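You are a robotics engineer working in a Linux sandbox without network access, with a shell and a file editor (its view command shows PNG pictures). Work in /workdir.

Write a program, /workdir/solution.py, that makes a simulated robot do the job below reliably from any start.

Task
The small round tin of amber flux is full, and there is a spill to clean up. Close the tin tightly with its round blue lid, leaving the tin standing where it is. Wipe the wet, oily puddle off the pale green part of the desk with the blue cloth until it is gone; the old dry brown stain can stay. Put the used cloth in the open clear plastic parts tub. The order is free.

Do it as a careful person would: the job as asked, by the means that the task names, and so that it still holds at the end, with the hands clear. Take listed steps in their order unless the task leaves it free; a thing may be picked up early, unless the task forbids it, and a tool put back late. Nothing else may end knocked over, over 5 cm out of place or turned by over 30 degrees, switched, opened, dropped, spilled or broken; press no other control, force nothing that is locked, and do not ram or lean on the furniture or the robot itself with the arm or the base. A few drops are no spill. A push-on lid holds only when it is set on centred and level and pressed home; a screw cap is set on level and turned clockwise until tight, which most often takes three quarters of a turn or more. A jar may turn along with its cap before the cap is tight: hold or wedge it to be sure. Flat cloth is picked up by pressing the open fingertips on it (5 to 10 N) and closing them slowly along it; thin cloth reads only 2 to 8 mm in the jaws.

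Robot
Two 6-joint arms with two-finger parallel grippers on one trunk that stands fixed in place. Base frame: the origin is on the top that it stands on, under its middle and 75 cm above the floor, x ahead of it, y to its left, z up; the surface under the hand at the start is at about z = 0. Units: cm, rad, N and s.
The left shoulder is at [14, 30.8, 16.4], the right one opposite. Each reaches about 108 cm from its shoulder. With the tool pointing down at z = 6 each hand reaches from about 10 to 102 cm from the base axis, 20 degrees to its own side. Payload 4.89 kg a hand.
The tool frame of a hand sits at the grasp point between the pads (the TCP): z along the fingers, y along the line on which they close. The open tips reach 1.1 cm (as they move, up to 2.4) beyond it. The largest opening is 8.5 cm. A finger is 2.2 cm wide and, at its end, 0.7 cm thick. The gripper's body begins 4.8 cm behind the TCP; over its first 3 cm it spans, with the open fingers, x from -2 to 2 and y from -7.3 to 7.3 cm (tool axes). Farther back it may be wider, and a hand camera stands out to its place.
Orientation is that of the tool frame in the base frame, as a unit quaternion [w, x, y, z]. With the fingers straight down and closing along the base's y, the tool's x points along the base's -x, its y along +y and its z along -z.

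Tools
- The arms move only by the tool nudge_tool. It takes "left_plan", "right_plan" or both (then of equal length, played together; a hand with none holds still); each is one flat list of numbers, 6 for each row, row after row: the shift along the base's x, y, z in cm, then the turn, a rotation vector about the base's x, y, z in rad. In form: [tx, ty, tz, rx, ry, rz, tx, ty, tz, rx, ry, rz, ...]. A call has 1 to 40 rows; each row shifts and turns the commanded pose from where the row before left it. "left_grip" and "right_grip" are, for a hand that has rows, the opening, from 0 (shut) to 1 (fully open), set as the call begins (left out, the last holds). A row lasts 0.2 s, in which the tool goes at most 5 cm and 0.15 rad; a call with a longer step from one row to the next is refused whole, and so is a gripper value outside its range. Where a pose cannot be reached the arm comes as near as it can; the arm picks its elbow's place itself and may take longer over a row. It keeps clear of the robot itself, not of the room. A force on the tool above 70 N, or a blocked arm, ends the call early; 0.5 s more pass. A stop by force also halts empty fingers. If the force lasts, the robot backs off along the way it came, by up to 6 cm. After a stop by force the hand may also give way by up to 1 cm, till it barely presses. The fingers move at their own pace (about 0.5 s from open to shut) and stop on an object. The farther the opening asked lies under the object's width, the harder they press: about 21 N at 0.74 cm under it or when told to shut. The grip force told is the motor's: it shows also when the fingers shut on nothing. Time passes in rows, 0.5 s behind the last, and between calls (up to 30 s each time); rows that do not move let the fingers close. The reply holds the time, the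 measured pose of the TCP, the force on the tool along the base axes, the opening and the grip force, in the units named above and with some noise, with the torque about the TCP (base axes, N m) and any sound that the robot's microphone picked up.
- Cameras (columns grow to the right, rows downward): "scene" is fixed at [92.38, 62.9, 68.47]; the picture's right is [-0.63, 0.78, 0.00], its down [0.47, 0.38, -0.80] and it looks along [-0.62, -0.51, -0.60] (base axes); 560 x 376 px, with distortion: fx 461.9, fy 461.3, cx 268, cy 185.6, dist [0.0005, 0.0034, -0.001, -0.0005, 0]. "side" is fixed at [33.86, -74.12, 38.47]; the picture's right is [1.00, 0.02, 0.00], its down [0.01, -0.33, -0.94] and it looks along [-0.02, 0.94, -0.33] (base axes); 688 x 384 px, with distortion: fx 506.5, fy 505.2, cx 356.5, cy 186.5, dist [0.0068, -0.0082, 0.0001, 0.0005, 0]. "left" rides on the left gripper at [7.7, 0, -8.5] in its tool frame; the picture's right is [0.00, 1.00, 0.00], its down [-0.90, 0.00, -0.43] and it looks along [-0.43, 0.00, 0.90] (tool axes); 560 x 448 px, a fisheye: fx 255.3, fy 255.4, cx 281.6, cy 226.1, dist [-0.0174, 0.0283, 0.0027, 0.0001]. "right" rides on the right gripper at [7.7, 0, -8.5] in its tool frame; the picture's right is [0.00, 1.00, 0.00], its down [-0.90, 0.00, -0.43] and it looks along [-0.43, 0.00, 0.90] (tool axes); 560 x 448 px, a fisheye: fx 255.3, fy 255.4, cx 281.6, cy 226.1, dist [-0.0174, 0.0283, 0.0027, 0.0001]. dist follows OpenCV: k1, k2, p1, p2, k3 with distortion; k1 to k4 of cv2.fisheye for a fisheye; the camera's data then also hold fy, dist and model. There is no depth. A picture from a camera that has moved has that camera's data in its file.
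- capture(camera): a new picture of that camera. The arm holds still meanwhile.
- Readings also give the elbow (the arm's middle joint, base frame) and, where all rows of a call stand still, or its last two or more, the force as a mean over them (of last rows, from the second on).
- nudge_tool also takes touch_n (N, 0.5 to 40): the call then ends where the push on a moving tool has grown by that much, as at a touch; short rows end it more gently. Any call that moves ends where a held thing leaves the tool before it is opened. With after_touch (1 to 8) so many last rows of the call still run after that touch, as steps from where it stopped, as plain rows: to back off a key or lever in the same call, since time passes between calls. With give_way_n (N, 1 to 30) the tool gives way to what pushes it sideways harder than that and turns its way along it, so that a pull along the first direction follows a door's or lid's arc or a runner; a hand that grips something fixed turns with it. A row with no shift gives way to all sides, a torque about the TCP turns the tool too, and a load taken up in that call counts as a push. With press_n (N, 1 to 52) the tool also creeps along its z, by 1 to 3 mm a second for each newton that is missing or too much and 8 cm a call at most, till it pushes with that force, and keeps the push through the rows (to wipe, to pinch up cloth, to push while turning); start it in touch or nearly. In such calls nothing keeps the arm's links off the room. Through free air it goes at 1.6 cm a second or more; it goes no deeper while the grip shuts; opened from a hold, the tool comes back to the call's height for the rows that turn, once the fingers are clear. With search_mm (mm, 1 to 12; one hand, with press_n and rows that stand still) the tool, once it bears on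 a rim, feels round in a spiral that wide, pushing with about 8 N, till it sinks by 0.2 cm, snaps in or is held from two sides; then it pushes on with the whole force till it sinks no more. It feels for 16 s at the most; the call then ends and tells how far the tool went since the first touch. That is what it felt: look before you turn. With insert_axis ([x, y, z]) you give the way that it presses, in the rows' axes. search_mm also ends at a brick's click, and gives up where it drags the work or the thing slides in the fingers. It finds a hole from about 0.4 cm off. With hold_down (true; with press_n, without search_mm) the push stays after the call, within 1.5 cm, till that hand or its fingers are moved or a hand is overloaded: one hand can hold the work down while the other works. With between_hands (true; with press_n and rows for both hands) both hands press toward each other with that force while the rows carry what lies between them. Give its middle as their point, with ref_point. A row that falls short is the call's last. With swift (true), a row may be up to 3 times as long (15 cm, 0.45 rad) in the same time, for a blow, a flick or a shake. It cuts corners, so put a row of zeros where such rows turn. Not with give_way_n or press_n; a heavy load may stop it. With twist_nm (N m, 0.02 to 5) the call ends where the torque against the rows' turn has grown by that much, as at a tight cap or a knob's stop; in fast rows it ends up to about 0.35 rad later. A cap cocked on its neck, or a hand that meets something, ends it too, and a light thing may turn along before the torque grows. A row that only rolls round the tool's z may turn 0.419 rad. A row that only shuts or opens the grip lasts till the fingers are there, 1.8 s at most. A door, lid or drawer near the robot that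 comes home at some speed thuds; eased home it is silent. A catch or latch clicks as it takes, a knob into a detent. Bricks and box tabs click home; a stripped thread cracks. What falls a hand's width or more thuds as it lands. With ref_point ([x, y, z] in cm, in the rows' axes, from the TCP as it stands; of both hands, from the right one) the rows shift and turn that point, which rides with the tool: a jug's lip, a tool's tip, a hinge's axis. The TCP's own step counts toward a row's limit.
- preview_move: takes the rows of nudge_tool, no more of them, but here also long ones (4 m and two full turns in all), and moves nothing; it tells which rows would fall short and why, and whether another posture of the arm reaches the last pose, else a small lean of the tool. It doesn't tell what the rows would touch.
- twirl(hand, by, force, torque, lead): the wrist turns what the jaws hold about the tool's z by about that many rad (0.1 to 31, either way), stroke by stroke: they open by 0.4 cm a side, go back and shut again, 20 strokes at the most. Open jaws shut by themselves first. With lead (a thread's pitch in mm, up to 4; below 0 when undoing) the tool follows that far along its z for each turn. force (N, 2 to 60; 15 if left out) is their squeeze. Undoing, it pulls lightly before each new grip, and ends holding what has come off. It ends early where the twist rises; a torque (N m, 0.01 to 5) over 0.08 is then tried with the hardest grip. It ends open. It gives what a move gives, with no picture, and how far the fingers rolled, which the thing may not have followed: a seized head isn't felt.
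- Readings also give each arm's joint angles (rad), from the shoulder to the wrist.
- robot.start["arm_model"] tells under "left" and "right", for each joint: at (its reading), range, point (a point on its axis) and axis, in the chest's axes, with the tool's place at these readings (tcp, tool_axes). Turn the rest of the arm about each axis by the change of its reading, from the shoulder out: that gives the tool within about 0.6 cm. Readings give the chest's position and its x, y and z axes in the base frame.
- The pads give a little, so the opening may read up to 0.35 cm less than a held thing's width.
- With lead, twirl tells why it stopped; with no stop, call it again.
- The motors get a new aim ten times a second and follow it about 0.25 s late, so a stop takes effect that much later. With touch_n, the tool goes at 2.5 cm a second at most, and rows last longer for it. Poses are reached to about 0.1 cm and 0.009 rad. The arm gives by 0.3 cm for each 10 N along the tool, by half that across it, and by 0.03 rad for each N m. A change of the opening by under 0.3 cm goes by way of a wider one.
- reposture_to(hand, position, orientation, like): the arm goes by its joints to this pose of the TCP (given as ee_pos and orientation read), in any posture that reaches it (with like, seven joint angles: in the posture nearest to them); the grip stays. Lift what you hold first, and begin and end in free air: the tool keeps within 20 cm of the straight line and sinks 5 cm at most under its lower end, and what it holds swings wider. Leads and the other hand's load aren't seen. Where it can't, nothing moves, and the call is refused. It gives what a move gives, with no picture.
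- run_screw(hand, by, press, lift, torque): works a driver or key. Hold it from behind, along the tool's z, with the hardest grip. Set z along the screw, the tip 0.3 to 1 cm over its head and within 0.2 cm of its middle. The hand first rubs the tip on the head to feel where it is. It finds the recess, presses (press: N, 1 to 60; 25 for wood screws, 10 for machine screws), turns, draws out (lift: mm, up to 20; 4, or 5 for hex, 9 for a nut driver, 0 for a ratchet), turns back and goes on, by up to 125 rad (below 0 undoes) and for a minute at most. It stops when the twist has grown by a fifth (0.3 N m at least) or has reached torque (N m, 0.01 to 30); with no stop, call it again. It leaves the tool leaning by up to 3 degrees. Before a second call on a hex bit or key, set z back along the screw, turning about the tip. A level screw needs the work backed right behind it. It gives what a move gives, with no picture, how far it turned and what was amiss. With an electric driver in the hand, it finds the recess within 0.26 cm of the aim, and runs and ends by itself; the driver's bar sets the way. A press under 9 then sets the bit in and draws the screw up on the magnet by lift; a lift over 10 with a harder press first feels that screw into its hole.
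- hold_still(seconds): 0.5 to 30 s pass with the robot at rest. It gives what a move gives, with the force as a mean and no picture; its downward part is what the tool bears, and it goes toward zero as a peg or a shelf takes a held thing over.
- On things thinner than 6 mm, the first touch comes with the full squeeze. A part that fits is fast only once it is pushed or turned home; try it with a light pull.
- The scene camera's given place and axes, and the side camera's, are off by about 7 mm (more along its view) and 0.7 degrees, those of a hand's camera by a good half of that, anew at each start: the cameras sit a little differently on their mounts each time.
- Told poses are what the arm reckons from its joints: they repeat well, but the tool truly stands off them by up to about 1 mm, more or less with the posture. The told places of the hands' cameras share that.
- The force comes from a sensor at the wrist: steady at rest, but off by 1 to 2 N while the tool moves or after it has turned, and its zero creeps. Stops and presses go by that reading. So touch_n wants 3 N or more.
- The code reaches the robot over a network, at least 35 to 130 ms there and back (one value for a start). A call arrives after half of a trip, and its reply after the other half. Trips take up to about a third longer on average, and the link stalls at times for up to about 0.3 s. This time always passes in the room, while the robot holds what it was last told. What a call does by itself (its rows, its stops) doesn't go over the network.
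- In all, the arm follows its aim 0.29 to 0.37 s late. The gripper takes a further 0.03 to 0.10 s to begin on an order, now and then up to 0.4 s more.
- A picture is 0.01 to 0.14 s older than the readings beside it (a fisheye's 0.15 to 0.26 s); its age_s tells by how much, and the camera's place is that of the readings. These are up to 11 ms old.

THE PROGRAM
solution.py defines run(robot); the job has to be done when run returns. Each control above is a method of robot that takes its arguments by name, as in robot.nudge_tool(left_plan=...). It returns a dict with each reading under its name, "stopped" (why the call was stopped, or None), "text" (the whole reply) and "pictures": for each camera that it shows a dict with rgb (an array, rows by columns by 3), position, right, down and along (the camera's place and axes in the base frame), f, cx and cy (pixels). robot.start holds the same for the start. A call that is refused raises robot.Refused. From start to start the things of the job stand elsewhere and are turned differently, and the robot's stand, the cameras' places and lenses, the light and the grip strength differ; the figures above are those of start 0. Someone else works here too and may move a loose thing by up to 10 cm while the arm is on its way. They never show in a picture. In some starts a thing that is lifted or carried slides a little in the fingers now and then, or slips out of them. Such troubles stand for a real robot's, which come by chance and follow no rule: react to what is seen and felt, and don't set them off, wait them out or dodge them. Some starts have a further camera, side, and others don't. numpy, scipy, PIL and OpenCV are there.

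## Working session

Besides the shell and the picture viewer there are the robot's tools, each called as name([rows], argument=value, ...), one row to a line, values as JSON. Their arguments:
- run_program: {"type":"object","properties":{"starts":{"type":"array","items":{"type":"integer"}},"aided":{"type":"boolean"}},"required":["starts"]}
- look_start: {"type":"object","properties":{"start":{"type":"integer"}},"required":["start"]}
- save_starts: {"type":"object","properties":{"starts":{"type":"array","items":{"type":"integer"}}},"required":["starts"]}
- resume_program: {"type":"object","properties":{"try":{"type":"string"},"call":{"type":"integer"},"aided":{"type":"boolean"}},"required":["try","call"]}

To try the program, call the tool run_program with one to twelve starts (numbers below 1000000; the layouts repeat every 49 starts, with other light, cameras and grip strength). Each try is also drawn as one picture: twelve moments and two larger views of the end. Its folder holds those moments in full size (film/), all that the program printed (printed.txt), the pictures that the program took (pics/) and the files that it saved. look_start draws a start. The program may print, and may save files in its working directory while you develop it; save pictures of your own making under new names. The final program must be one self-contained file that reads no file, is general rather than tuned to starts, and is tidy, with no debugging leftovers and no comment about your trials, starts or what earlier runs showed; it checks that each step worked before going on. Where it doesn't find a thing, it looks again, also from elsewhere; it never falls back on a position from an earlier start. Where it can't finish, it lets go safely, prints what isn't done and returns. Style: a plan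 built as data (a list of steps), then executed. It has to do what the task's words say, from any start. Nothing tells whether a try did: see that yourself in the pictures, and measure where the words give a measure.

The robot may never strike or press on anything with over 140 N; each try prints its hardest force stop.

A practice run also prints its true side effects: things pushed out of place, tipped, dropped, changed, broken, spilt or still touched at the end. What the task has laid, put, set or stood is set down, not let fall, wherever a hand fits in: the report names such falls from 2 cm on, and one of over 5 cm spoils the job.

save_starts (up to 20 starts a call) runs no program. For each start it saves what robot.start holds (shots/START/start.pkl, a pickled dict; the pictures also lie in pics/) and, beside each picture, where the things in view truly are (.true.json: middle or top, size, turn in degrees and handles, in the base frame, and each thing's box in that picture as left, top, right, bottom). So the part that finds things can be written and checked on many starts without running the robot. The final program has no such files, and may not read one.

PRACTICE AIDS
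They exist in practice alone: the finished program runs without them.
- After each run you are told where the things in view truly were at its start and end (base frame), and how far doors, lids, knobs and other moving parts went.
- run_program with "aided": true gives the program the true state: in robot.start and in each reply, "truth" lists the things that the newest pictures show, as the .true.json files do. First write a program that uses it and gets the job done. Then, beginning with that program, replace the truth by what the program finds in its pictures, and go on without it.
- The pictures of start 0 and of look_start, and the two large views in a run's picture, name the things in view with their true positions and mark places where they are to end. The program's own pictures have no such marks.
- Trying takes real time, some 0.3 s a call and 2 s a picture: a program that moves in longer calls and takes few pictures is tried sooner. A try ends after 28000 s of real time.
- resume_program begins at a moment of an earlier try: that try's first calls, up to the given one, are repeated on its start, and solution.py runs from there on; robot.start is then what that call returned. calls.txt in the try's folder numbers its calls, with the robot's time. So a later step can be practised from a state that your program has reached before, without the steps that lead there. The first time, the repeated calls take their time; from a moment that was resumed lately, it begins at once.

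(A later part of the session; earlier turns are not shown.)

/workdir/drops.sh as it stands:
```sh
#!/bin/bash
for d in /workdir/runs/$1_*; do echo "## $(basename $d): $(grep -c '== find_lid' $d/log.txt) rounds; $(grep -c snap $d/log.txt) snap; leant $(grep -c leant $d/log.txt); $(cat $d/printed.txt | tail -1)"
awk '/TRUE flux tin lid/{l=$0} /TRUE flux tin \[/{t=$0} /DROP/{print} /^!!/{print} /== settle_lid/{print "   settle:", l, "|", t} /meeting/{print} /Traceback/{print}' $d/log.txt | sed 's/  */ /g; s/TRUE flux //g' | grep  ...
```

run_program(starts=[102,98,110,124,119], aided=true)

```text
start 102: the program ran to its end; ended at 511 s after 342 calls; force stops 0; side effects: pen was pushed out of place; picture: runs/024_start102/film.png
truly, at the start (base frame, cm): flux tin middle [19.9, 27.2, 0.9], turned 77.0 degrees; microfibre cloth middle [50.7, 45.2, 0.3], its own corners [[61.8, 35.2, 0.3], [61.0, 55.6, 0.3], [40.4, 54.8, 0.3], [41.2, 34.4, 0.4]], 100% lying open; clear parts tub top [46.8, -13.9, 1.6], turned 125.0 degrees; cordless soldering iron middle [35.4, 0.0, 3.4], turned 90.0 degrees; soldering iron stand middle [35.4, -2.8, 2.0], turned 90.0 degrees; brass wool pot middle [28.4, 3.2, 1.6], turned 90.0 degrees; cell charger plug middle [27.5, 52.7, 5.6], turned 0.0 degrees; pink plastic hook middle [46.4, -3.8, 0.7], turned -120.0 degrees; black pen middle [50.7, 4.0, 0.8], turned 55.0 degrees; pink pull tab middle [45.3, -9.8, 1.8], turned -144.0 degrees; battery cell middle [25.5, 12.0, 0.9], turned 180.0 degrees; clear parts tub middle [46.9, -13.8, 4.1], turned 125.0 degrees; flux tin lid middle [50.0, 15.0, 0.3], turned 90.0 degrees; battery cell middle [25.5, 16.2, 0.9], turned 180.0 degrees; patterned trimmer body middle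 [46.6, -14.1, 2.7], turned -169.0 degrees; spare cell tray middle [25.5, 16.0, 0.5], turned 90.0 degrees
truly, at the end (base frame, cm): flux tin middle [19.3, 26.9, 0.9], turned 77.0 degrees; microfibre cloth middle [50.7, 45.2, 0.3], its own corners [[61.8, 35.2, 0.3], [61.0, 55.6, 0.3], [40.4, 54.8, 0.3], [41.2, 34.4, 0.4]], 100% lying open; clear parts tub top [46.8, -13.9, 1.6], turned 125.0 degrees; flux tin lid middle [19.3, 26.9, 1.6], turned 164.0 degrees; battery cell middle [25.5, 20.4, 0.9], turned 179.0 degrees; charger button middle [30.8, 32.0, 2.5], slid to -0.0 (shut 0.0, open 0.1); cell charger spring contact middle [33.7, 31.2, 3.0], slid to -0.06 (shut -0.1, open 0.2); battery cell middle [25.5, 16.2, 0.9], turned 180.0 degrees; cell charger middle [32.0, 29.0, 1.9], turned -90.0 degrees; spare cell tray middle [25.5, 16.0, 0.5], turned 90.0 degrees; battery cell middle [25.5, 12.0, 0.9], turned 180.0 degrees; cell charger cord middle [28.4, 43.5, 0.7]; cell charger plug middle [27.5, 52.7, 5.6], turned 0.0 degrees; brass wool pot middle [28.4, 3.2, 1.6], turned 90.0 degrees; soldering iron button middle [35.4, -1.8, 4.4], slid to -0.0 (shut 0.0, open 0.1); cordless soldering iron middle [35.4, 0.0, 3.4], turned 90.0 degrees
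truly, parts that move: vise wing screw turns from 5160 (shut) to -2160 (open) degrees: -0 at the start, -0 to -0 on the way, -0 at the end; vise jaw slides from -9 (shut) to 22 (open) mm: -0 at the start, -0 to -0 on the way, -0 at the end; brass motor cam turns from 0 (shut) to 360 (open) degrees: -0 at the start, -0 to -0 on the way, -0 at the end; curved tweezers leg turns from 0 (shut) to 3 (open) degrees: -0 at the start, -0 to -0 on the way, -0 at the end; cell charger spring contact slides from -1 (shut) to 2 (open) mm: -0.6 at the start, -0.6 to -0.6 on the way, -0.6 at the end; soldering iron button slides from 0 (shut) to 1 (open) mm: -0 at the start, -0 to -0 on the way, -0 at the end; charger button slides from 0 (shut) to 1 (open) mm: -0 at the start, -0 to -0 on the way, -0 at the end; slide switch knob slides from 0 (shut) to 3 (open) mm: -0 at the start, -0 to -0 on the way, -0 at the end
carry_lid: dev drop
carry_lid: dev drop
settle_lid: the lid slipped out of the fingers
carry_lid: dev drop
done: close the tin

start 98: the program ran to its end; ended at 472 s after 370 calls; force stops 0; side effects: none; picture: runs/024_start98/film.png
truly, at the start (base frame, cm): flux tin middle [31.1, 9.6, 0.9], turned -104.0 degrees; microfibre cloth middle [45.7, 45.2, 0.3], its own corners [[56.8, 35.2, 0.3], [55.9, 55.6, 0.3], [35.3, 54.8, 0.3], [36.2, 34.4, 0.4]], 100% lying open; clear parts tub top [41.9, -13.8, 1.6], turned 125.0 degrees; black plastic cap middle [56.7, -3.7, 0.9], turned 45.0 degrees; spare slide switch middle [47.8, -10.2, 2.0], turned 33.0 degrees; precision screwdriver middle [50.8, -9.4, 0.9], turned 61.0 degrees; clear parts tub middle [41.9, -13.8, 4.1], turned 125.0 degrees; trimmer cover middle [54.4, -17.6, 1.0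], turned 57.0 degrees; white power bank middle [52.9, 6.5, 1.3], turned 34.0 degrees; patterned trimmer body middle [41.6, -14.1, 2.7], turned -169.0 degrees; pink pull tab middle [40.3, -9.8, 1.8], turned -144.0 degrees; trimmer power button middle [52.9, -20.1, 1.0], slid to -0.0 (shut 0.0, open 0.1); black pen middle [45.7, 4.0, 0.8], turned 55.0 degrees; pink plastic hook middle [41.4, -3.8, 0.7], turned -120.0 degrees; black trimmer stand middle [40.5, -19.4, 3.1], turned 125.0 degrees; wire nippers handle middle [41.4, -19.1, 0.8], turned to 0.0 degrees (shut -10.0, open 0.0)
truly, at the end (base frame, cm): flux tin middle [29.9, 14.3, 0.9], turned -127.0 degrees; microfibre cloth middle [45.7, 45.2, 0.3], its own corners [[56.8, 35.2, 0.3], [55.9, 55.6, 0.3], [35.3, 54.8, 0.3], [36.2, 34.4, 0.4]], 100% lying open; clear parts tub top [41.9, -13.8, 1.6], turned 125.0 degrees; flux tin lid middle [29.9, 14.3, 1.6], turned 33.0 degrees; battery cell middle [20.5, 16.2, 0.9], turned -180.0 degrees; battery cell middle [20.5, 12.0, 0.9], turned -180.0 degrees; soldering iron button middle [30.8, -1.3, 4.8], slid to -0.0 (shut 0.0, open 0.1); spare cell tray middle [20.5, 16.0, 0.5], turned 90.0 degrees; battery cell middle [20.5, 20.4, 0.9], turned -180.0 degrees; brass wool pot middle [23.4, 3.2, 1.6], turned 90.0 degrees; cordless soldering iron middle [30.6, 0.3, 3.6], turned 98.0 degrees; cell charger middle [27.0, 29.0, 1.9], turned -90.0 degrees; cell charger spring contact middle [28.7, 31.2, 3.0], slid to -0.06 (shut -0.1, open 0.2); soldering iron stand middle [30.4, -2.8, 2.0], turned 90.0 degrees; charger button middle [25.8, 32.0, 2.5], slid to -0.0 (shut 0.0, open 0.1); black pen middle [45.7, 4.0, 0.8], turned 55.0 degrees
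truly, parts that move: trimmer power button slides from 0 (shut) to 1 (open) mm: -0 at the start, -0 to -0 on the way, -0 at the end; wire nippers handle turns from -10 (shut) to 0 (open) degrees: 0 at the start, 0 to 0 on the way, 0 at the end; vise wing screw turns from 5160 (shut) to -2160 (open) degrees: -0 at the start, -0 to -0 on the way, -0 at the end; circuit board spring contact slides from -1 (shut) to 2 (open) mm: -0.3 at the start, -0.3 to -0.3 on the way, -0.3 at the end; vise jaw slides from -9 (shut) to 22 (open) mm: -0 at the start, -0 to -0 on the way, -0 at the end; brass motor cam turns from 0 (shut) to 360 (open) degrees: -0 at the start, -0 to -0 on the way, -0 at the end; curved tweezers leg turns from 0 (shut) to 3 (open) degrees: -0 at the start, -0 to -0 on the way, -0 at the end; cell charger spring contact slides from -1 (shut) to 2 (open) mm: -0.6 at the start, -0.6 to -0.6 on the way, -0.6 at the end
carry_lid: dev drop
carry_lid: dev drop
settle_lid: the lid could not be lifted from where it lay
carry_lid: dev drop
press_lid: the lid did not go home
done: close the tin

start 110: the program ran to its end; ended at 377 s after 274 calls; force stops 0; side effects: none; picture: runs/024_start110/film.png
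truly, at the start (base frame, cm): flux tin middle [18.6, 21.0, 0.9], turned 83.0 degrees; microfibre cloth middle [45.7, 40.2, 0.3], its own corners [[56.8, 30.2, 0.3], [56.0, 50.6, 0.3], [35.4, 49.8, 0.3], [36.2, 29.4, 0.4]], 100% lying open; clear parts tub top [41.8, -18.9, 1.6], turned 125.0 degrees; cell charger plug middle [22.5, 47.7, 5.6], turned 0.0 degrees; white power bank middle [52.9, 1.5, 1.3], turned 34.0 degrees; black pen middle [45.7, -1.0, 0.8], turned 55.0 degrees; flux tin lid middle [45.0, 10.0, 0.3], turned 90.0 degrees; cell charger spring contact middle [28.7, 26.2, 3.0], slid to -0.06 (shut -0.1, open 0.2); soldering iron button middle [30.4, -6.8, 4.4], slid to -0.0 (shut 0.0, open 0.1); pink plastic hook middle [41.4, -8.8, 0.7], turned -120.0 degrees; cell charger cord middle [23.4, 38.5, 0.7]; black plastic cap middle [56.7, -8.7, 0.9], turned 45.0 degrees; spare slide switch middle [47.8, -15.2, 2.0], turned 33.0 degrees; cordless soldering iron middle [30.4, -5.0, 3.4], turned 90.0 degrees; charger button middle [25.8, 27.0, 2.5], slid to -0.0 (shut 0.0, open 0.1); precision screwdriver middle [50.8, -14.4, 0.9], turned 61.0 degrees
truly, at the end (base frame, cm): flux tin middle [18.0, 21.1, 0.9], turned 83.0 degrees; microfibre cloth middle [45.7, 40.2, 0.3], its own corners [[56.8, 30.2, 0.3], [56.0, 50.6, 0.3], [35.4, 49.8, 0.3], [36.2, 29.4, 0.4]], 100% lying open; clear parts tub top [41.8, -18.9, 1.6], turned 125.0 degrees; flux tin lid middle [18.0, 21.1, 1.6], turned 108.0 degrees; charger button middle [25.8, 27.0, 2.5], slid to -0.0 (shut 0.0, open 0.1); battery cell middle [20.5, 15.4, 0.9], turned 180.0 degrees; cell charger middle [27.0, 24.0, 1.9], turned -90.0 degrees; battery cell middle [20.5, 11.2, 0.9], turned 180.0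 degrees; spare cell tray middle [20.5, 11.0, 0.5], turned 90.0 degrees; battery cell middle [20.5, 7.0, 0.9], turned 180.0 degrees; cell charger cord middle [23.4, 38.5, 0.7]; cell charger plug middle [22.5, 47.7, 5.6], turned 0.0 degrees; brass wool pot middle [23.4, -1.8, 1.6], turned 90.0 degrees; cordless soldering iron middle [30.4, -5.0, 3.4], turned 90.0 degrees; soldering iron stand middle [30.4, -7.8, 2.0], turned 90.0 degrees; flux brush middle [16.8, -10.3, 0.4], turned -92.0 degrees
truly, parts that move: cell charger spring contact slides from -1 (shut) to 2 (open) mm: -0.6 at the start, -0.6 to -0.6 on the way, -0.6 at the end; soldering iron button slides from 0 (shut) to 1 (open) mm: -0 at the start, -0 to -0 on the way, -0 at the end; charger button slides from 0 (shut) to 1 (open) mm: -0 at the start, -0 to -0 on the way, -0 at the end; vise wing screw turns from 5160 (shut) to -2160 (open) degrees: -0 at the start, -0 to -0 on the way, -0 at the end; curved tweezers leg turns from 0 (shut) to 3 (open) degrees: -0 at the start, -0 to -0 on the way, -0 at the end; vise jaw slides from -9 (shut) to 22 (open) mm: -0 at the start, -0 to -0 on the way, -0 at the end; trimmer power button slides from 0 (shut) to 1 (open) mm: -0 at the start, -0 to -0 on the way, -0 at the end; slide switch knob slides from 0 (shut) to 3 (open) mm: -0 at the start, -0 to -0 on the way, -0 at the end
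carry_lid: dev drop
carry_lid: dev drop
carry_lid: dev drop
done: close the tin

start 124: the program ran to its end; ended at 579 s after 480 calls; force stops 0; side effects: none; picture: runs/024_start124/film.png
truly, at the start (base frame, cm): flux tin middle [19.9, 4.6, 0.9], turned 104.0 degrees; microfibre cloth middle [50.7, 45.2, 0.3], its own corners [[61.8, 35.2, 0.3], [61.0, 55.6, 0.3], [40.4, 54.8, 0.3], [41.2, 34.4, 0.4]], 100% lying open; clear parts tub top [46.8, -13.9, 1.6], turned 125.0 degrees; spare slide switch middle [52.8, -10.2, 2.0], turned 33.0 degrees; black plastic cap middle [61.7, -3.7, 0.9], turned 45.0 degrees; white power bank middle [57.9, 6.5, 1.3], turned 34.0 degrees; precision screwdriver middle [55.8, -9.4, 0.9], turned 61.0 degrees; black pen middle [50.7, 4.0, 0.8], turned 55.0 degrees; clear parts tub middle [46.9, -13.8, 4.1], turned 125.0 degrees; pink plastic hook middle [46.4, -3.8, 0.7], turned -120.0 degrees; pink pull tab middle [45.3, -9.8, 1.8], turned -144.0 degrees; patterned trimmer body middle [46.6, -14.1, 2.7], turned -169.0 degrees; soldering iron button middle [35.4, -1.8, 4.4], slid to -0.0 (shut 0.0, open 0.1); trimmer cover middle [59.4, -17.6, 1.0], turned 57.0 degrees; cordless soldering iron middle [35.4, 0.0, 3.4], turned 90.0 degrees; trimmer power button middle [57.9, -20.1, 1.0], slid to -0.0 (shut 0.0, open 0.1)
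truly, at the end (base frame, cm): flux tin middle [19.4, 4.9, 0.9], turned 103.0 degrees; microfibre cloth middle [50.7, 45.2, 0.3], its own corners [[61.8, 35.2, 0.3], [61.0, 55.6, 0.3], [40.4, 54.8, 0.3], [41.2, 34.4, 0.4]], 100% lying open; clear parts tub top [46.8, -13.9, 1.6], turned 125.0 degrees; flux tin lid middle [19.4, 4.9, 1.6], turned 119.0 degrees; brass wool pot middle [28.4, 3.2, 1.6], turned 90.0 degrees; battery cell middle [25.5, 12.0, 0.9], turned 180.0 degrees; flux brush middle [21.8, -5.3, 0.4], turned -92.0 degrees; battery cell middle [25.5, 16.2, 0.9], turned 180.0 degrees; spare cell tray middle [25.5, 16.0, 0.5], turned 90.0 degrees; soldering iron button middle [35.8, -1.4, 4.8], slid to -0.0 (shut 0.0, open 0.1); cordless soldering iron middle [35.5, 0.2, 3.6], turned 99.0 degrees; battery cell middle [25.5, 20.4, 0.9], turned 180.0 degrees; soldering iron stand middle [35.4, -2.8, 2.0], turned 90.0 degrees; computer mouse middle [28.5, -15.0, 2.2], turned 174.0 degrees; vise wing screw middle [51.5, -36.5, 4.2], turned to -0.0 degrees (shut 5160.0, open -2160.0); vise jaw middle [49.8, -36.7, 4.8], slid to -0.0 (shut -0.9, open 2.2)
truly, parts that move: soldering iron button slides from 0 (shut) to 1 (open) mm: -0 at the start, -0 to -0 on the way, -0 at the end; trimmer power button slides from 0 (shut) to 1 (open) mm: -0 at the start, -0 to -0 on the way, -0 at the end; vise wing screw turns from 5160 (shut) to -2160 (open) degrees: -0 at the start, -0 to -0 on the way, -0 at the end; vise jaw slides from -9 (shut) to 22 (open) mm: -0 at the start, -0 to -0 on the way, -0 at the end; curved tweezers leg turns from 0 (shut) to 3 (open) degrees: -0 at the start, -0 to -0 on the way, -0 at the end; cell charger spring contact slides from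 -1 (shut) to 2 (open) mm: -0.6 at the start, -0.6 to -0.6 on the way, -0.6 at the end; wire nippers handle turns from -10 (shut) to 0 (open) degrees: 0 at the start, 0 to 0 on the way, 0 at the end; charger button slides from 0 (shut) to 1 (open) mm: -0 at the start, -0 to -0 on the way, -0 at the end
carry_lid: the lid slipped out of the fingers
carry_lid: dev drop
settle_lid: the lid could not be lifted from where it lay
settle_lid: the lid could not be lifted from where it lay
carry_lid: dev drop
done: close the tin

start 119: the program ran to its end; ended at 397 s after 293 calls; force stops 0; side effects: none; picture: runs/024_start119/film.png
truly, at the start (base frame, cm): flux tin middle [35.2, 22.9, 0.9], turned 4.0 degrees; microfibre cloth middle [45.7, 40.2, 0.3], its own corners [[56.8, 30.2, 0.3], [56.0, 50.6, 0.3], [35.4, 49.8, 0.3], [36.2, 29.4, 0.4]], 100% lying open; clear parts tub top [41.8, -18.9, 1.6], turned 125.0 degrees; black plastic cap middle [56.7, -8.7, 0.9], turned 45.0 degrees; precision screwdriver middle [50.8, -14.4, 0.9], turned 61.0 degrees; spare slide switch middle [47.8, -15.2, 2.0], turned 33.0 degrees; white power bank middle [52.9, 1.5, 1.3], turned 34.0 degrees; black pen middle [45.7, -1.0, 0.8], turned 55.0 degrees; clear parts tub middle [41.9, -18.8, 4.1], turned 125.0 degrees; pink plastic hook middle [41.4, -8.8, 0.7], turned -120.0 degrees; pink pull tab middle [40.3, -14.8, 1.8], turned -144.0 degrees; trimmer cover middle [54.4, -22.6, 1.0], turned 57.0 degrees; patterned trimmer body middle [41.6, -19.1, 2.7], turned -169.0 degrees; trimmer power button middle [52.9, -25.1, 1.0], slid to -0.0 (shut 0.0, open 0.1); black trimmer stand middle [40.5, -24.4, 3.1], turned 125.0 degrees; wire nippers handle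 middle [41.4, -24.1, 0.8], turned to 0.0 degrees (shut -10.0, open 0.0)
truly, at the end (base frame, cm): flux tin middle [35.8, 22.8, 0.9], turned 3.0 degrees; microfibre cloth middle [45.7, 40.2, 0.3], its own corners [[56.8, 30.2, 0.3], [56.0, 50.6, 0.3], [35.4, 49.8, 0.3], [36.2, 29.4, 0.4]], 100% lying open; clear parts tub top [41.8, -18.9, 1.6], turned 125.0 degrees; flux tin lid middle [35.8, 22.8, 1.7], turned 174.0 degrees; cell charger spring contact middle [28.7, 26.2, 3.0], slid to -0.06 (shut -0.1, open 0.2); charger button middle [25.8, 27.0, 2.5], slid to -0.0 (shut 0.0, open 0.1); cell charger middle [27.0, 24.0, 1.9], turned -90.0 degrees; battery cell middle [20.5, 15.4, 0.9], turned 180.0 degrees; battery cell middle [20.5, 11.2, 0.9], turned 180.0 degrees; spare cell tray middle [20.5, 11.0, 0.5], turned 90.0 degrees; cell charger cord middle [23.4, 38.5, 0.7]; battery cell middle [20.5, 7.0, 0.9], turned 180.0 degrees; circuit board spring contact middle [56.2, -34.2, 1.0], slid to -0.03 (shut -0.1, open 0.2); battery cell middle [55.8, -31.9, 1.1], turned 101.0 degrees; circuit board middle [56.2, -32.2, 1.1], turned 101.0 degrees; vise wing screw middle [46.5, -41.5, 4.2], turned to -0.0 degrees (shut 5160.0, open -2160.0)
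truly, parts that move: trimmer power button slides from 0 (shut) to 1 (open) mm: -0 at the start, -0 to -0 on the way, -0 at the end; wire nippers handle turns from -10 (shut) to 0 (open) degrees: 0 at the start, 0 to 0 on the way, 0 at the end; circuit board spring contact slides from -1 (shut) to 2 (open) mm: -0.3 at the start, -0.3 to -0.3 on the way, -0.3 at the end; vise wing screw turns from 5160 (shut) to -2160 (open) degrees: -0 at the start, -0 to -0 on the way, -0 at the end; curved tweezers leg turns from 0 (shut) to 3 (open) degrees: -0 at the start, -0 to -0 on the way, -0 at the end; vise jaw slides from -9 (shut) to 22 (open) mm: -0 at the start, -0 to -0 on the way, -0 at the end; soldering iron button slides from 0 (shut) to 1 (open) mm: -0 at the start, -0 to -0 on the way, -0 at the end; cell charger spring contact slides from -1 (shut) to 2 (open) mm: -0.6 at the start, -0.6 to -0.6 on the way, -0.6 at the end
carry_lid: dev drop
carry_lid: dev drop
carry_lid: dev drop
done: close the tin
```

```bash
cd /workdir; ./drops.sh 024
```

```text
## 024_start102: 5 rounds; 1 snap; leant 0; done: close the tin
 settle: tin lid [50.0, 15.0, 0.3] 0 | tin [19.9, 27.2, 0.9] 0
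 DROP at [33.87 21.57 7.48] 11 18
 settle: tin lid [33.7, 20.5, 0.3] 0 | tin [19.9, 27.2, 0.9] 0
 meeting (array([33.84, 20.48, 0.74]), 0.03366407164438101)
 DROP at [29.2 22.72 7.53] 8 17
 settle: tin lid [29.8, 23.2, 2.1] 21 | tin [19.9, 27.2, 0.9] 0
 meeting (array([29.87, 23.18, 2.63]), 0.0382836456220943)
!! Setback the lid slipped out of the fingers
 settle: tin lid [52.3, 9.9, 1.0] 15 | tin [19.9, 27.2, 0.9] 0
 meeting (array([52.3 , 9.88, 1.27]), 0.08176746835997051)
 DROP at [39.34 19.25 7.44] 9 19
 settle: tin lid [39.2, 19.4, 0.3] 0 | tin [19.9, 27.2, 0.9] 0
 meeting (array([39.29, 19.44, 0.81]), 0.019772556442831046)
## 024_start110: 4 rounds; 1 snap; leant 0; done: close the tin
 settle: tin lid [45.0, 10.0, 0.3] 0 | tin [18.6, 21.0, 0.9] 0
 DROP at [42.84 10.99 7.5 ] 5 17
 settle: tin lid [42.7, 11.4, 0.3] 0 | tin [18.6, 21.0, 0.9] 0
 meeting (array([42.81, 11.54, 0.81]), 0.028770754435340606)
 DROP at [20.92 20.2 7.49] 14 16
 settle: tin lid [20.7, 20.3, 2.2] 8 | tin [18.6, 21.0, 0.9] 0
 meeting (array([20.79, 20.44, 2.63]), 0.016828789200602046)
 DROP at [38.58 12.98 7.58] 7 17
 settle: tin lid [38.5, 13.1, 0.3] 0 | tin [18.6, 21.0, 0.9] 0
 meeting (array([38.53, 13.2 , 0.78]), 0.030370069643559816)
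## 024_start119: 4 rounds; 1 snap; leant 0; done: close the tin
 settle: tin lid [45.0, 10.0, 0.3] 0 | tin [35.2, 22.9, 0.9] 0
 DROP at [40.74 15.45 7.52] 7 12
 settle: tin lid [40.7, 15.6, 0.3] 0 | tin [35.2, 22.9, 0.9] 0
 meeting (array([40.69, 15.51, 0.79]), 0.02000654579909522)
 DROP at [36.54 20.95 7.47] 7 9
 settle: tin lid [36.6, 20.8, 1.4] 26 | tin [35.2, 22.9, 0.9] 0
 meeting (array([36.55, 20.62, 1.86]), 0.005251291378836953)
 DROP at [35.08 22.77 7.42] 13 12
 settle: tin lid [35.1, 22.8, 2.0] 9 | tin [35.2, 22.9, 0.9] 0
 meeting (array([35.09, 22.7 , 2.42]), 0.020674770434826684)
## 024_start124: 6 rounds; 1 snap; leant 0; done: close the tin
 settle: tin lid [50.0, 15.0, 0.3] 0 | tin [19.9, 4.6, 0.9] 0
!! Setback the lid slipped out of the fingers
 settle: tin lid [50.3, 15.0, 0.3] 0 | tin [19.9, 4.6, 0.9] 0
 meeting (array([50.34, 15.01, 0.76]), 0.016278667383183176)
 DROP at [36.23 10.21 7.46] 10 18
 settle: tin lid [35.6, 9.2, 2.3] 57 | tin [19.9, 4.6, 0.9] 0
 meeting (array([35.66, 9.28, 2.76]), 0.021085701441391436)
!! Setback the lid could not be lifted from where it lay
 settle: tin lid [35.9, 8.8, 2.2] 53 | tin [19.9, 4.6, 0.9] 0
 meeting (array([35.99, 8.92, 2.71]), 0.01110919869805116)
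!! Setback the lid could not be lifted from where it lay
 settle: tin lid [34.8, 10.8, 1.4] 26 | tin [19.9, 4.6, 0.9] 0
 meeting (array([34.86, 10.82, 1.73]), 0.002036164694551701)
 DROP at [31.54 8.62 7.5 ] 12 18
 settle: tin lid [31.3, 8.3, 0.6] 5 | tin [19.9, 4.6, 0.9] 0
 meeting (array([31.3 , 8.35, 0.97]), 0.018180042364043913)
## 024_start98: 6 rounds; 1 snap; leant 0; done: close the tin
 settle: tin lid [45.0, 15.0, 0.3] 0 | tin [31.1, 9.6, 0.9] 0
 DROP at [40.81 13.41 7.49] 7 15
 settle: tin lid [39.0, 13.2, 0.3] 0 | tin [31.1, 9.6, 0.9] 0
 meeting (array([39.03, 13.25, 0.77]), 0.03916973277453373)
 DROP at [31.1 9.66 7.46] 8 9
 settle: tin lid [31.0, 9.3, 2.8] 29 | tin [31.1, 9.6, 0.9] 0
 meeting (array([30.98, 9.3 , 3.12]), 0.03482744773956625)
!! Setback the lid could not be lifted from where it lay
 settle: tin lid [32.5, 15.1, 1.6] 22 | tin [30.6, 14.1, 0.9] 0
 meeting (array([32.5 , 15.15, 1.92]), 0.015961802472929776)
 DROP at [37.69 14.44 7.51] 7 11
 settle: tin lid [37.6, 14.5, 0.3] 0 | tin [30.7, 13.9, 0.9] 0
 meeting (array([37.58, 14.49, 0.89]), 0.029975764788424897)
!! Setback the lid did not go home
 settle: tin lid [30.0, 14.2, 1.9] 5 | tin [29.9, 14.2, 0.9] 0
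 meeting (array([30. , 14.17, 2.43]), 0.024136773315387217)
```

```bash
cd /workdir; F='s/stopped in row.*changed.*as mu/TOUCH/; s/ref_point.: \[[^]]*\]/ref/; s/  */ /g'; grep -v "capture\|calibrate\|preview\|label_near" runs/024_start102/log.txt | sed -n '/meeting (array(\[29.87/,/== find_tin/p' | sed "$F" | cut -c1-150 | head -60; echo; echo "#### 98"; grep -v "capture\|calibrate\|preview\|label_near" runs/024_start98/log.txt | sed -n '/meeting (array(\[30.98/,/== find_lid/p' | sed "$F" | cut -c1-150 | head -50
```

```text
 meeting (array([29.87, 23.18, 2.63]), 0.0382836456220943)
 approaches [(-75, 3.0, 0), (105, -3.0, 0), (-90, 3.0, 0), (90, -3.0, 0), (75, -3.0, 0)]
137 194.2 r 16 {'right_grip': 0.78} [29.89, 23.21, 5.92] F [0.6, 0.1, -0.1] w 6.7 0.1 
138 196.9 r 12 {'touch_n': 4} [29.95, 23.24, 4.09] F [-0.7, -0.7, 0.8] w 6.7 0.1 TOUCH 
151 204.1 r 26 {'right_grip': 0.78} [29.91, 23.17, 5.87] F [-3.0, -4.9, 1.1] w 6.7 0.0 
152 207.2 r 12 {'touch_n': 4} [29.95, 23.19, 3.19] F [-0.3, -0.2, 0.2] w 6.7 0.1 
153 209.2 r 7 [29.94, 23.16, 3.9] F [-0.1, -0.4, -0.2] w 6.7 0.0 
154 211.0 r 4 {'right_grip': 0.48} [29.94, 23.16, 3.9] F [-0.3, -0.2, 0.1] w 5.11 39.9 
 TRUE flux tin lid [30.0, 23.3, 2.3] 23
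155 212.7 r 5 {'touch_n': 4} [29.94, 23.24, 4.63] F [0.2, -0.1, -0.4] w 5.11 40.5 
 TRUE flux tin lid [30.0, 23.3, 3.0] 23
156 215.0 r 8 {'touch_n': 4} [29.94, 23.13, 6.36] F [0.3, 0.0, -0.3] w 5.11 40.1 
 TRUE flux tin lid [30.0, 23.2, 4.8] 23
157 218.9 r 16 [49.99, 15.04, 7.57] F [1.8, 2.4, -0.7] w 5.11 39.2 
 TRUE flux tin lid [50.0, 15.0, 6.1] 23
158 221.6 r 16 {'touch_n': 4} [50.11, 15.11, 4.06] F [-0.2, 0.3, -0.2] w 4.07 0.1 stopped in row 11 (right hand): the held thing left the tool; the co
 TRUE flux tin lid [52.3, 9.9, 1.0] 15
!! Setback the lid slipped out of the fingers
== put_back
159 223.9 r 8 [50.06, 15.08, 7.48] F [-0.1, 0.4, -0.1] w 4.07 0.0 
160 225.6 r 4 {'right_grip': 0.78} [50.06, 15.08, 7.48] F [-0.2, 0.2, 0.1] w 6.7 0.0 
== find_lid
162 229.7 r 15 [31.15, 22.16, 20.05] F [0.3, 0.1, 0.2] w 6.7 0.1 
165 233.2 r 13 [31.13, 22.15, 19.94] F [1.4, 1.4, -0.1] w 6.7 0.1 
168 236.7 r 13 [33.5, 20.75, 20.02] F [0.3, 0.2, 0.0] w 6.7 0.1 
171 240.2 r 13 [33.51, 20.75, 20.01] F [1.0, 2.1, -0.3] w 6.7 0.1 
174 244.0 r 14 [47.02, 20.02, 26.05] F [0.1, 0.3, 0.4] w 6.7 0.1 
177 247.7 r 12 [26.03, 15.96, 19.92] F [0.3, 0.1, 0.0] w 6.7 0.0 
180 251.2 r 13 [26.05, 16.02, 20.01] F [1.0, 2.0, -0.5] w 6.7 0.0 
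182 257.0 r 25 [62.0, -35.96, 29.96] F [-0.2, 0.3, 0.1] w 6.7 0.0 
184 264.4 l 33 [33.64, 26.09, 20.0] F [0.3, 0.1, 0.1] w 8.51 0.0 
187 268.0 l 13 [33.82, 26.04, 20.0] F [1.4, -0.2, -2.6] w 8.51 0.1 
190 271.6 l 13 [52.71, 10.02, 19.99] F [-0.1, 0.0, 0.1] w 8.51 0.1 
== settle_lid
192 273.4 l 4 {'left_grip': 0.78} [52.71, 10.03, 19.98] F [-0.1, 0.2, 0.2] w 6.62 0.0 
194 276.6 l 12 [52.42, 9.93, 10.98] F [-1.4, 0.1, 2.5] w 6.62 0.0 
197 281.3 l 18 [52.42, 9.93, 10.95] F [1.6, -0.4, -1.7] w 6.62 0.1 
200 284.7 l 12 [52.41, 9.83, 11.01] F [0.2, 0.1, 0.4] w 6.62 0.0 
 meeting (array([52.3 , 9.88, 1.27]), 0.08176746835997051)
 approaches [(-75, -3.0, 0), (105, 3.0, 0), (-60, -3.0, 0), (120, 3.0, 0), (-90, -3.0, 0)]
205 289.4 l 16 {'left_grip': 0.78} [52.33, 9.94, 4.66] F [2.9, -0.4, -3.2] w 6.62 0.1 
206 292.5 l 12 {'touch_n': 4} [52.32, 9.88, 1.78] F [-0.2, -0.2, 0.0] w 6.62 0.0 
207 294.6 l 7 [52.31, 9.85, 2.45] F [-0.1, -0.1, -0.2] w 6.62 0.2 
208 296.3 l 4 {'left_grip': 0.48} [52.31, 9.85, 2.47] F [0.2, 0.0, 0.5] w 5.07 36.7 
209 298.0 l 5 {'touch_n': 4} [52.32, 9.88, 3.16] F [0.1, -0.1, -0.4] w 5.07 36.5 
 TRUE flux tin lid [52.3, 9.9, 1.7] 15
210 300.5 l 9 {'touch_n': 4} [52.29, 9.87, 4.94] F [0.0, 0.1, 0.0] w 5.07 36.7 
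 TRUE flux tin lid [52.3, 9.9, 3.5] 15
211 304.6 l 17 [50.12, 14.93, 7.5] F [-2.4, 0.4, 3.5] w 5.07 36.5 
 TRUE flux tin lid [50.0, 14.9, 6.0] 15
212 308.1 l 16 {'touch_n': 4} [50.18, 14.91, 2.34] F [0.3, 0.1, 0.1] w 5.11 37.0 TOUCHc 
 TRUE flux tin lid [50.1, 14.9, 0.9] 10
213 309.9 l 4 {'left_grip': 0.78} [50.15, 14.91, 2.46] F [0.2, 0.1, 0.0] w 6.62 0.1 
 TRUE flux tin lid [50.1, 14.8, 0.3] 0
214 312.4 l 9 [50.09, 14.9, 7.48] F [-0.3, 0.2, 0.0] w 6.62 0.1 
215 313.9 l 4 {'left_grip': 0.78} [50.09, 14.9, 7.48] F [-0.4, 0.1, -0.2] w 6.62 0.0 
== find_tin

#### 98
 meeting (array([30.98, 9.3 , 3.12]), 0.03482744773956625)
127 164.3 l 14 [31.03, 9.64, 7.58] F [-0.8, -0.1, 0.9] w 6.68 0.1 
128 165.9 l 4 {'left_grip': 0.3} [31.03, 9.64, 7.58] F [-1.1, -0.1, 0.7] w 2.52 0.0 
129 169.6 l 22 {'touch_n': 4} [31.07, 9.63, 5.21] F [0.1, -0.2, 1.4] w 2.52 0.3 TOUCHc 
 TRUE flux tin [30.9, 10.0, 0.9] 0
 TRUE flux tin lid [31.0, 9.6, 2.3] 9
 TRUE cordless soldering iron [30.4, 0.2, 3.7] 13
130 173.2 l 12 {'press_n': 28} [31.22, 9.49, 4.73] F [-1.1, -1.8, 23.2] w 2.52 3.2 
 TRUE flux tin [30.9, 10.0, 0.8] 0
 TRUE flux tin lid [31.6, 9.8, 2.2] 8
 TRUE cordless soldering iron [30.4, 0.3, 3.6] 14
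131 174.8 l 10 [31.09, 9.66, 4.94] F [-0.5, 2.1, 3.0] w 2.57 0.1 stopped in row 5 (left hand): the held thing left the tool; the comman 
 TRUE flux tin [30.6, 9.8, 0.9] 0
 TRUE flux tin lid [30.7, 9.9, 2.0] 12
 TRUE cordless soldering iron [30.5, 0.4, 3.6] 13
132 177.4 l 10 [31.2, 9.5, 7.39] F [0.2, 0.4, -0.7] w 2.57 0.1 
 TRUE flux tin [30.5, 9.7, 0.9] 0
 TRUE flux tin lid [30.7, 9.9, 2.1] 16
 TRUE cordless soldering iron [30.6, 0.3, 3.6] 9
 approaches [(-90, -3.0, 0), (90, 3.0, 0), (-75, -3.0, 0), (105, 3.0, 0), (75, 3.0, 0)]
136 180.6 l 10 {'left_grip': 0.78} [30.97, 9.29, 6.42] F [-1.0, 0.1, 0.0] w 6.6 0.0 
137 183.7 l 12 {'touch_n': 4} [30.97, 9.28, 3.69] F [0.2, 0.6, 0.3] w 6.6 0.1 
138 185.8 l 7 [30.98, 9.28, 4.29] F [0.3, 0.1, -0.5] w 6.6 0.1 
139 187.6 l 4 {'left_grip': 0.48} [31.0, 9.27, 4.36] F [0.0, 0.1, -0.5] w 4.08 0.1 
 TRUE flux tin [30.5, 10.4, 0.9] 0
 TRUE flux tin lid [31.9, 11.0, 1.8] 17
140 189.3 l 4 {'left_grip': 0.78} [31.0, 9.27, 4.36] F [-0.1, 0.2, -0.4] w 6.68 0.0 
159 196.3 l 26 {'left_grip': 0.78} [30.99, 9.31, 6.41] F [4.7, 0.0, -1.7] w 6.68 0.0 
160 199.4 l 12 {'touch_n': 4} [30.99, 9.29, 3.59] F [-0.4, -0.1, 0.1] w 6.68 0.0 
161 201.4 l 7 [31.0, 9.3, 4.33] F [-0.4, 0.1, -0.2] w 6.68 0.1 
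162 203.1 l 4 {'left_grip': 0.48} [31.0, 9.3, 4.33] F [-0.3, -0.3, -0.4] w 4.08 0.1 
 TRUE flux tin [30.6, 10.4, 0.9] 0
 TRUE flux tin lid [32.3, 11.1, 1.7] 19
163 204.8 l 4 {'left_grip': 0.78} [31.0, 9.3, 4.32] F [-0.6, -0.2, -0.3] w 6.68 0.0 
 approaches [(-90, -4.0, 0), (90, 4.0, 0), (-75, -4.0, 0), (105, 4.0, 0), (75, 4.0, 0)]
191 208.9 l 8 [30.96, 9.32, 8.1] F [-0.1, -0.1, -0.4] w 6.68 0.1 
192 210.9 l 7 {'left_grip': 0.1} [30.93, 10.01, 8.08] F [0.0, -0.5, -0.4] w 0.8 0.0 
193 214.5 l 15 {'touch_n': 4} [31.05, 10.01, 4.79] F [-0.1, 0.0, 1.7] w 0.8 0.7 TOUCHc 
 TRUE flux tin lid [32.4, 11.1, 2.0] 0
194 219.2 l 20 {'press_n': 4} [31.05, 13.93, 4.77] F [-0.4, -1.2, 3.3] w 0.8 0.0 
 TRUE flux tin [30.6, 14.1, 0.9] 0
 TRUE flux tin lid [32.4, 15.0, 2.0] 0
!! Setback the lid could not be lifted from where it lay
== put_back
195 221.4 l 8 [31.01, 13.96, 7.41] F [-0.3, 0.2, -0.2] w 0.8 0.1 
 TRUE flux tin lid [32.5, 15.1, 1.6] 22
196 223.3 l 4 {'left_grip': 0.78} [31.01, 13.96, 7.4] F [-0.4, 0.3, -0.3] w 6.68 0.1 
== find_lid
```

```bash
cd /workdir; ls; cat build.sh; wc -l src/*; cat src/a_head.py src/b_view.py
```

```text
__pycache__
base_dev.py
brief.sh
build.sh
cam_dev.py
drops.sh
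lib_dev.py
mkexp.sh
pics
runs
shots
solution.py
src
src_old
src_v1
src_v2
start0
t_cal.py
t_cal2.py
t_cal3.py
t_cal4.py
t_clut.py
t_find.py
t_glare.py
t_pud.py
t_pud2.py
t_res.py
t_scene.py
v
#!/bin/bash
# build.sh [final | dev "python lines"]
cd /workdir
cat src/a_head.py src/b_view.py src/c_disc.py src/d_find.py src/e_hand.py src/f_steps.py > solution.py
if [ "$1" != final ]; then cat src/z_dev.py >> solution.py; echo "$2" >> solution.py; fi
python3 -m py_compile solution.py && python3 -m pyflakes solution.py 2>/dev/null; wc -l solution.py
   43 src/a_head.py
  128 src/b_view.py
  189 src/c_disc.py
  113 src/d_find.py
  168 src/e_hand.py
  444 src/f_steps.py
   80 src/z_dev.py
 1165 total
"""Close the flux tin, wipe up the puddle and put the cloth in the parts tub.

Lengths are in cm, angles in rad, forces in N, places in the base frame.
The list PLAN, near the end, holds the jobs and their steps; run() executes it.
"""
import math
from collections import namedtuple
from itertools import islice

import cv2
import numpy as np
from scipy import ndimage
from scipy.optimize import least_squares
from scipy.spatial.transform import Rotation

# The things. A disc is a round coloured face: its height on the desk, and +1 for amber or -1 for blue.
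Disc = namedtuple("Disc", "name radius height sign")
FLUX = Disc("tin", 2.25, 1.66, 1)
LABEL = Disc("lid", 2.19, 0.7, -1)
LID_RADIUS, TIN_HEIGHT, CLOSED_HEIGHT = 2.55, 1.7, 1.9
TUB_SIZE, TUB_CORNER, TUB_RIM = (21.6, 12.3), 2.0, 6.6

# Where things are looked for, and the places from which the hands survey that area.
DESK = ((4.0, -40.0), (68.0, 72.0))
STATIONS = ((47, 20), (47, -8), (47, 45), (32, 6), (20, 14), (58, 15))

# The robot.
CAMERA_BACK, CAMERA_UP = 7.7, 8.5        # of a hand's camera from the grasp point
MOUNT_SPREAD = (0.4, 0.4, 0.7, 0.007, 0.007, 0.007)
ARM_OFFSET = 13.3                        # of the hand from the plane in which its arm bends
SHOULDER_LENGTH, SHOULDER_RADIUS = 20.0, 6.0
CRAMPED, WIDEST_SWING = 30.0, 104        # the left hand keeps this far from its base; degrees that its arm yields
RIGHT_REST, LEFT_STRETCH = (62.0, -36.0), 66.0  # where the idle hands wait
HIGH, LOW = 26.0, 7.5                    # heights of the grasp point for surveying and for close work
AROUND_LID, HOLD_LID, ON_LID = 0.78, 0.48, 0.3  # openings
TIPS = 2.35                              # how far the fingertips reach past the grasp point when on the lid

# The lid is hooked on: tilted so that its heel dips below the rim, and drawn across till the tin follows it.
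HOOK_TILT, HOOK_DEPTH, HOOK_START, HOOK_DRAW = 0.17, 0.33, 0.8, 0.45


class Setback(Exception):
    """The check of a step has failed."""


# ---------------------------------------------------------------- geometry

def unit(angle):
    """The level unit vector, or vectors, at a bearing."""
    angle = np.asarray(angle, float)
    return np.stack([np.cos(angle), np.sin(angle)], -1)


def bearing(vector):
    return math.atan2(vector[1], vector[0])


def at(xy, z):
    """Points of the desk's plane, lifted to height z."""
    xy = np.asarray(xy, float)[..., :2]
    return np.concatenate([xy, np.full(xy.shape[:-1] + (1,), float(z))], -1)


def apart(a, b):
    """The level distance between two places."""
    return float(np.linalg.norm(np.asarray(a)[:2] - np.asarray(b)[:2]))


def downward(yaw):
    """Fingers down; the hand's camera looks toward the bearing yaw."""
    return Rotation.from_euler("z", yaw) * Rotation.from_euler("y", math.pi)


class Grid:
    """A level raster: rows run along x, columns along y."""

    def __init__(self, low, high, step):
        self.low, self.step = np.asarray(low, float)[:2], step
        axes = [np.arange(a, b, step) for a, b in zip(self.low, high)]
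        self.xy = np.stack(np.meshgrid(*axes, indexing="ij"), -1)

    @classmethod
    def around(cls, centre, reach, step):
        centre = np.asarray(centre, float)[:2]
        return cls(centre - reach, centre + reach + step / 2, step)

    def place(self, cell):
        return self.low + self.step * np.asarray(cell, float)

    def read(self, image, xy):
        cells = (np.asarray(xy) - self.low) / self.step
        return ndimage.map_coordinates(image, np.moveaxis(cells, -1, 0), order=1, mode="nearest")

    def blur(self, image, sigma):
        return cv2.GaussianBlur(image, (0, 0), sigma / self.step)

    def disc(self, radius):
        n = int(radius / self.step)
        span = np.arange(-n, n + 1) * self.step
        return (np.hypot(span[:, None], span) <= radius).astype(np.uint8)


class View:
    """A picture and its camera; mount is the shift and turn that correct the camera's told pose."""

    def __init__(self, picture, mount=None):
        self.picture = picture
        self.rgb = np.asarray(picture["rgb"], np.float32)
        self.fisheye = picture.get("model") == "fisheye"
        self.origin, self.axes = self.pose(np.zeros(6) if mount is None else mount)

    def pose(self, mount):
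        axes = np.column_stack([self.picture[k] for k in ("right", "down", "along")])
        origin = np.asarray(self.picture["position"], float) + axes @ mount[:3]
        return origin, axes @ Rotation.from_rotvec(mount[3:]).as_matrix()

    def rays(self, points):
        return (np.asarray(points, float) - self.origin) @ self.axes

    def pixels(self, points):
        p = self.picture
        x, y, z = np.moveaxis(self.rays(points), -1, 0)
        k = np.r_[np.asarray(p.get("dist", []), float), np.zeros(5)]
        if self.fisheye:
            r = np.hypot(x, y) + 1e-9
            t = np.arctan2(r, z)
            scale = t * np.polyval([k[3], k[2], k[1], k[0], 1], t * t) / r
            a, b, inside = x * scale, y * scale, t < 1.05
        else:
            a, b = x / np.maximum(z, 1e-3), y / np.maximum(z, 1e-3)
            r2 = np.minimum(a * a + b * b, 4.0)
            scale, inside = np.polyval([k[4], k[1], k[0], 1], r2), r2 < 2
            a, b = (a * scale + 2 * k[2] * a * b + k[3] * (r2 + 2 * a * a),
                    b * scale + 2 * k[3] * a * b + k[2] * (r2 + 2 * b * b))
        u, v = p["f"] * a + p["cx"], p.get("fy", p["f"]) * b + p["cy"]
        rows, columns = self.rgb.shape[:2]
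        inside = inside & (u >= 1) & (u <= columns - 2) & (v >= 1) & (v <= rows - 2)
        if self.fisheye:  # the gripper fills the foot of a hand's picture
            inside &= (b < 0.11) | ((np.abs(a) < 0.2) & (b < 0.5))
        return u.astype(np.float32), v.astype(np.float32), inside

    def colours(self, points):
        """The colours at a 2-D array of points, and which of them are in sight."""
        u, v, inside = self.pixels(points)
        rgb = cv2.remap(self.rgb, u, v, cv2.INTER_CUBIC, borderMode=cv2.BORDER_REPLICATE)
        return np.clip(rgb, 0, 255), inside

    def plan(self, grid, z):
        """The picture as seen from straight above, true for things at height z."""
        return self.colours(at(grid.xy, z))


def warmth(rgb):
    """Above zero for amber, below zero for blue, much the same in light and in shade."""
    return np.log((rgb[..., 0] + 12) / (rgb[..., 2] + 12))


def blueness(rgb):
    """High for the deep blue of lid and cloth, low for the robot's sky blue."""
    return np.log((rgb[..., 2] + 12) / (rgb[..., :2].max(-1) + 12))


def lightness(rgb):
    return np.log(rgb.mean(-1) + 12)


def patches(mask):
    """The connected parts of a mask, largest first."""
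    labels, count = ndimage.label(mask)
    sizes = np.bincount(labels.ravel(), minlength=count + 1)[1:]
    return [labels == i + 1 for i in np.argsort(-sizes)[:12]]
```

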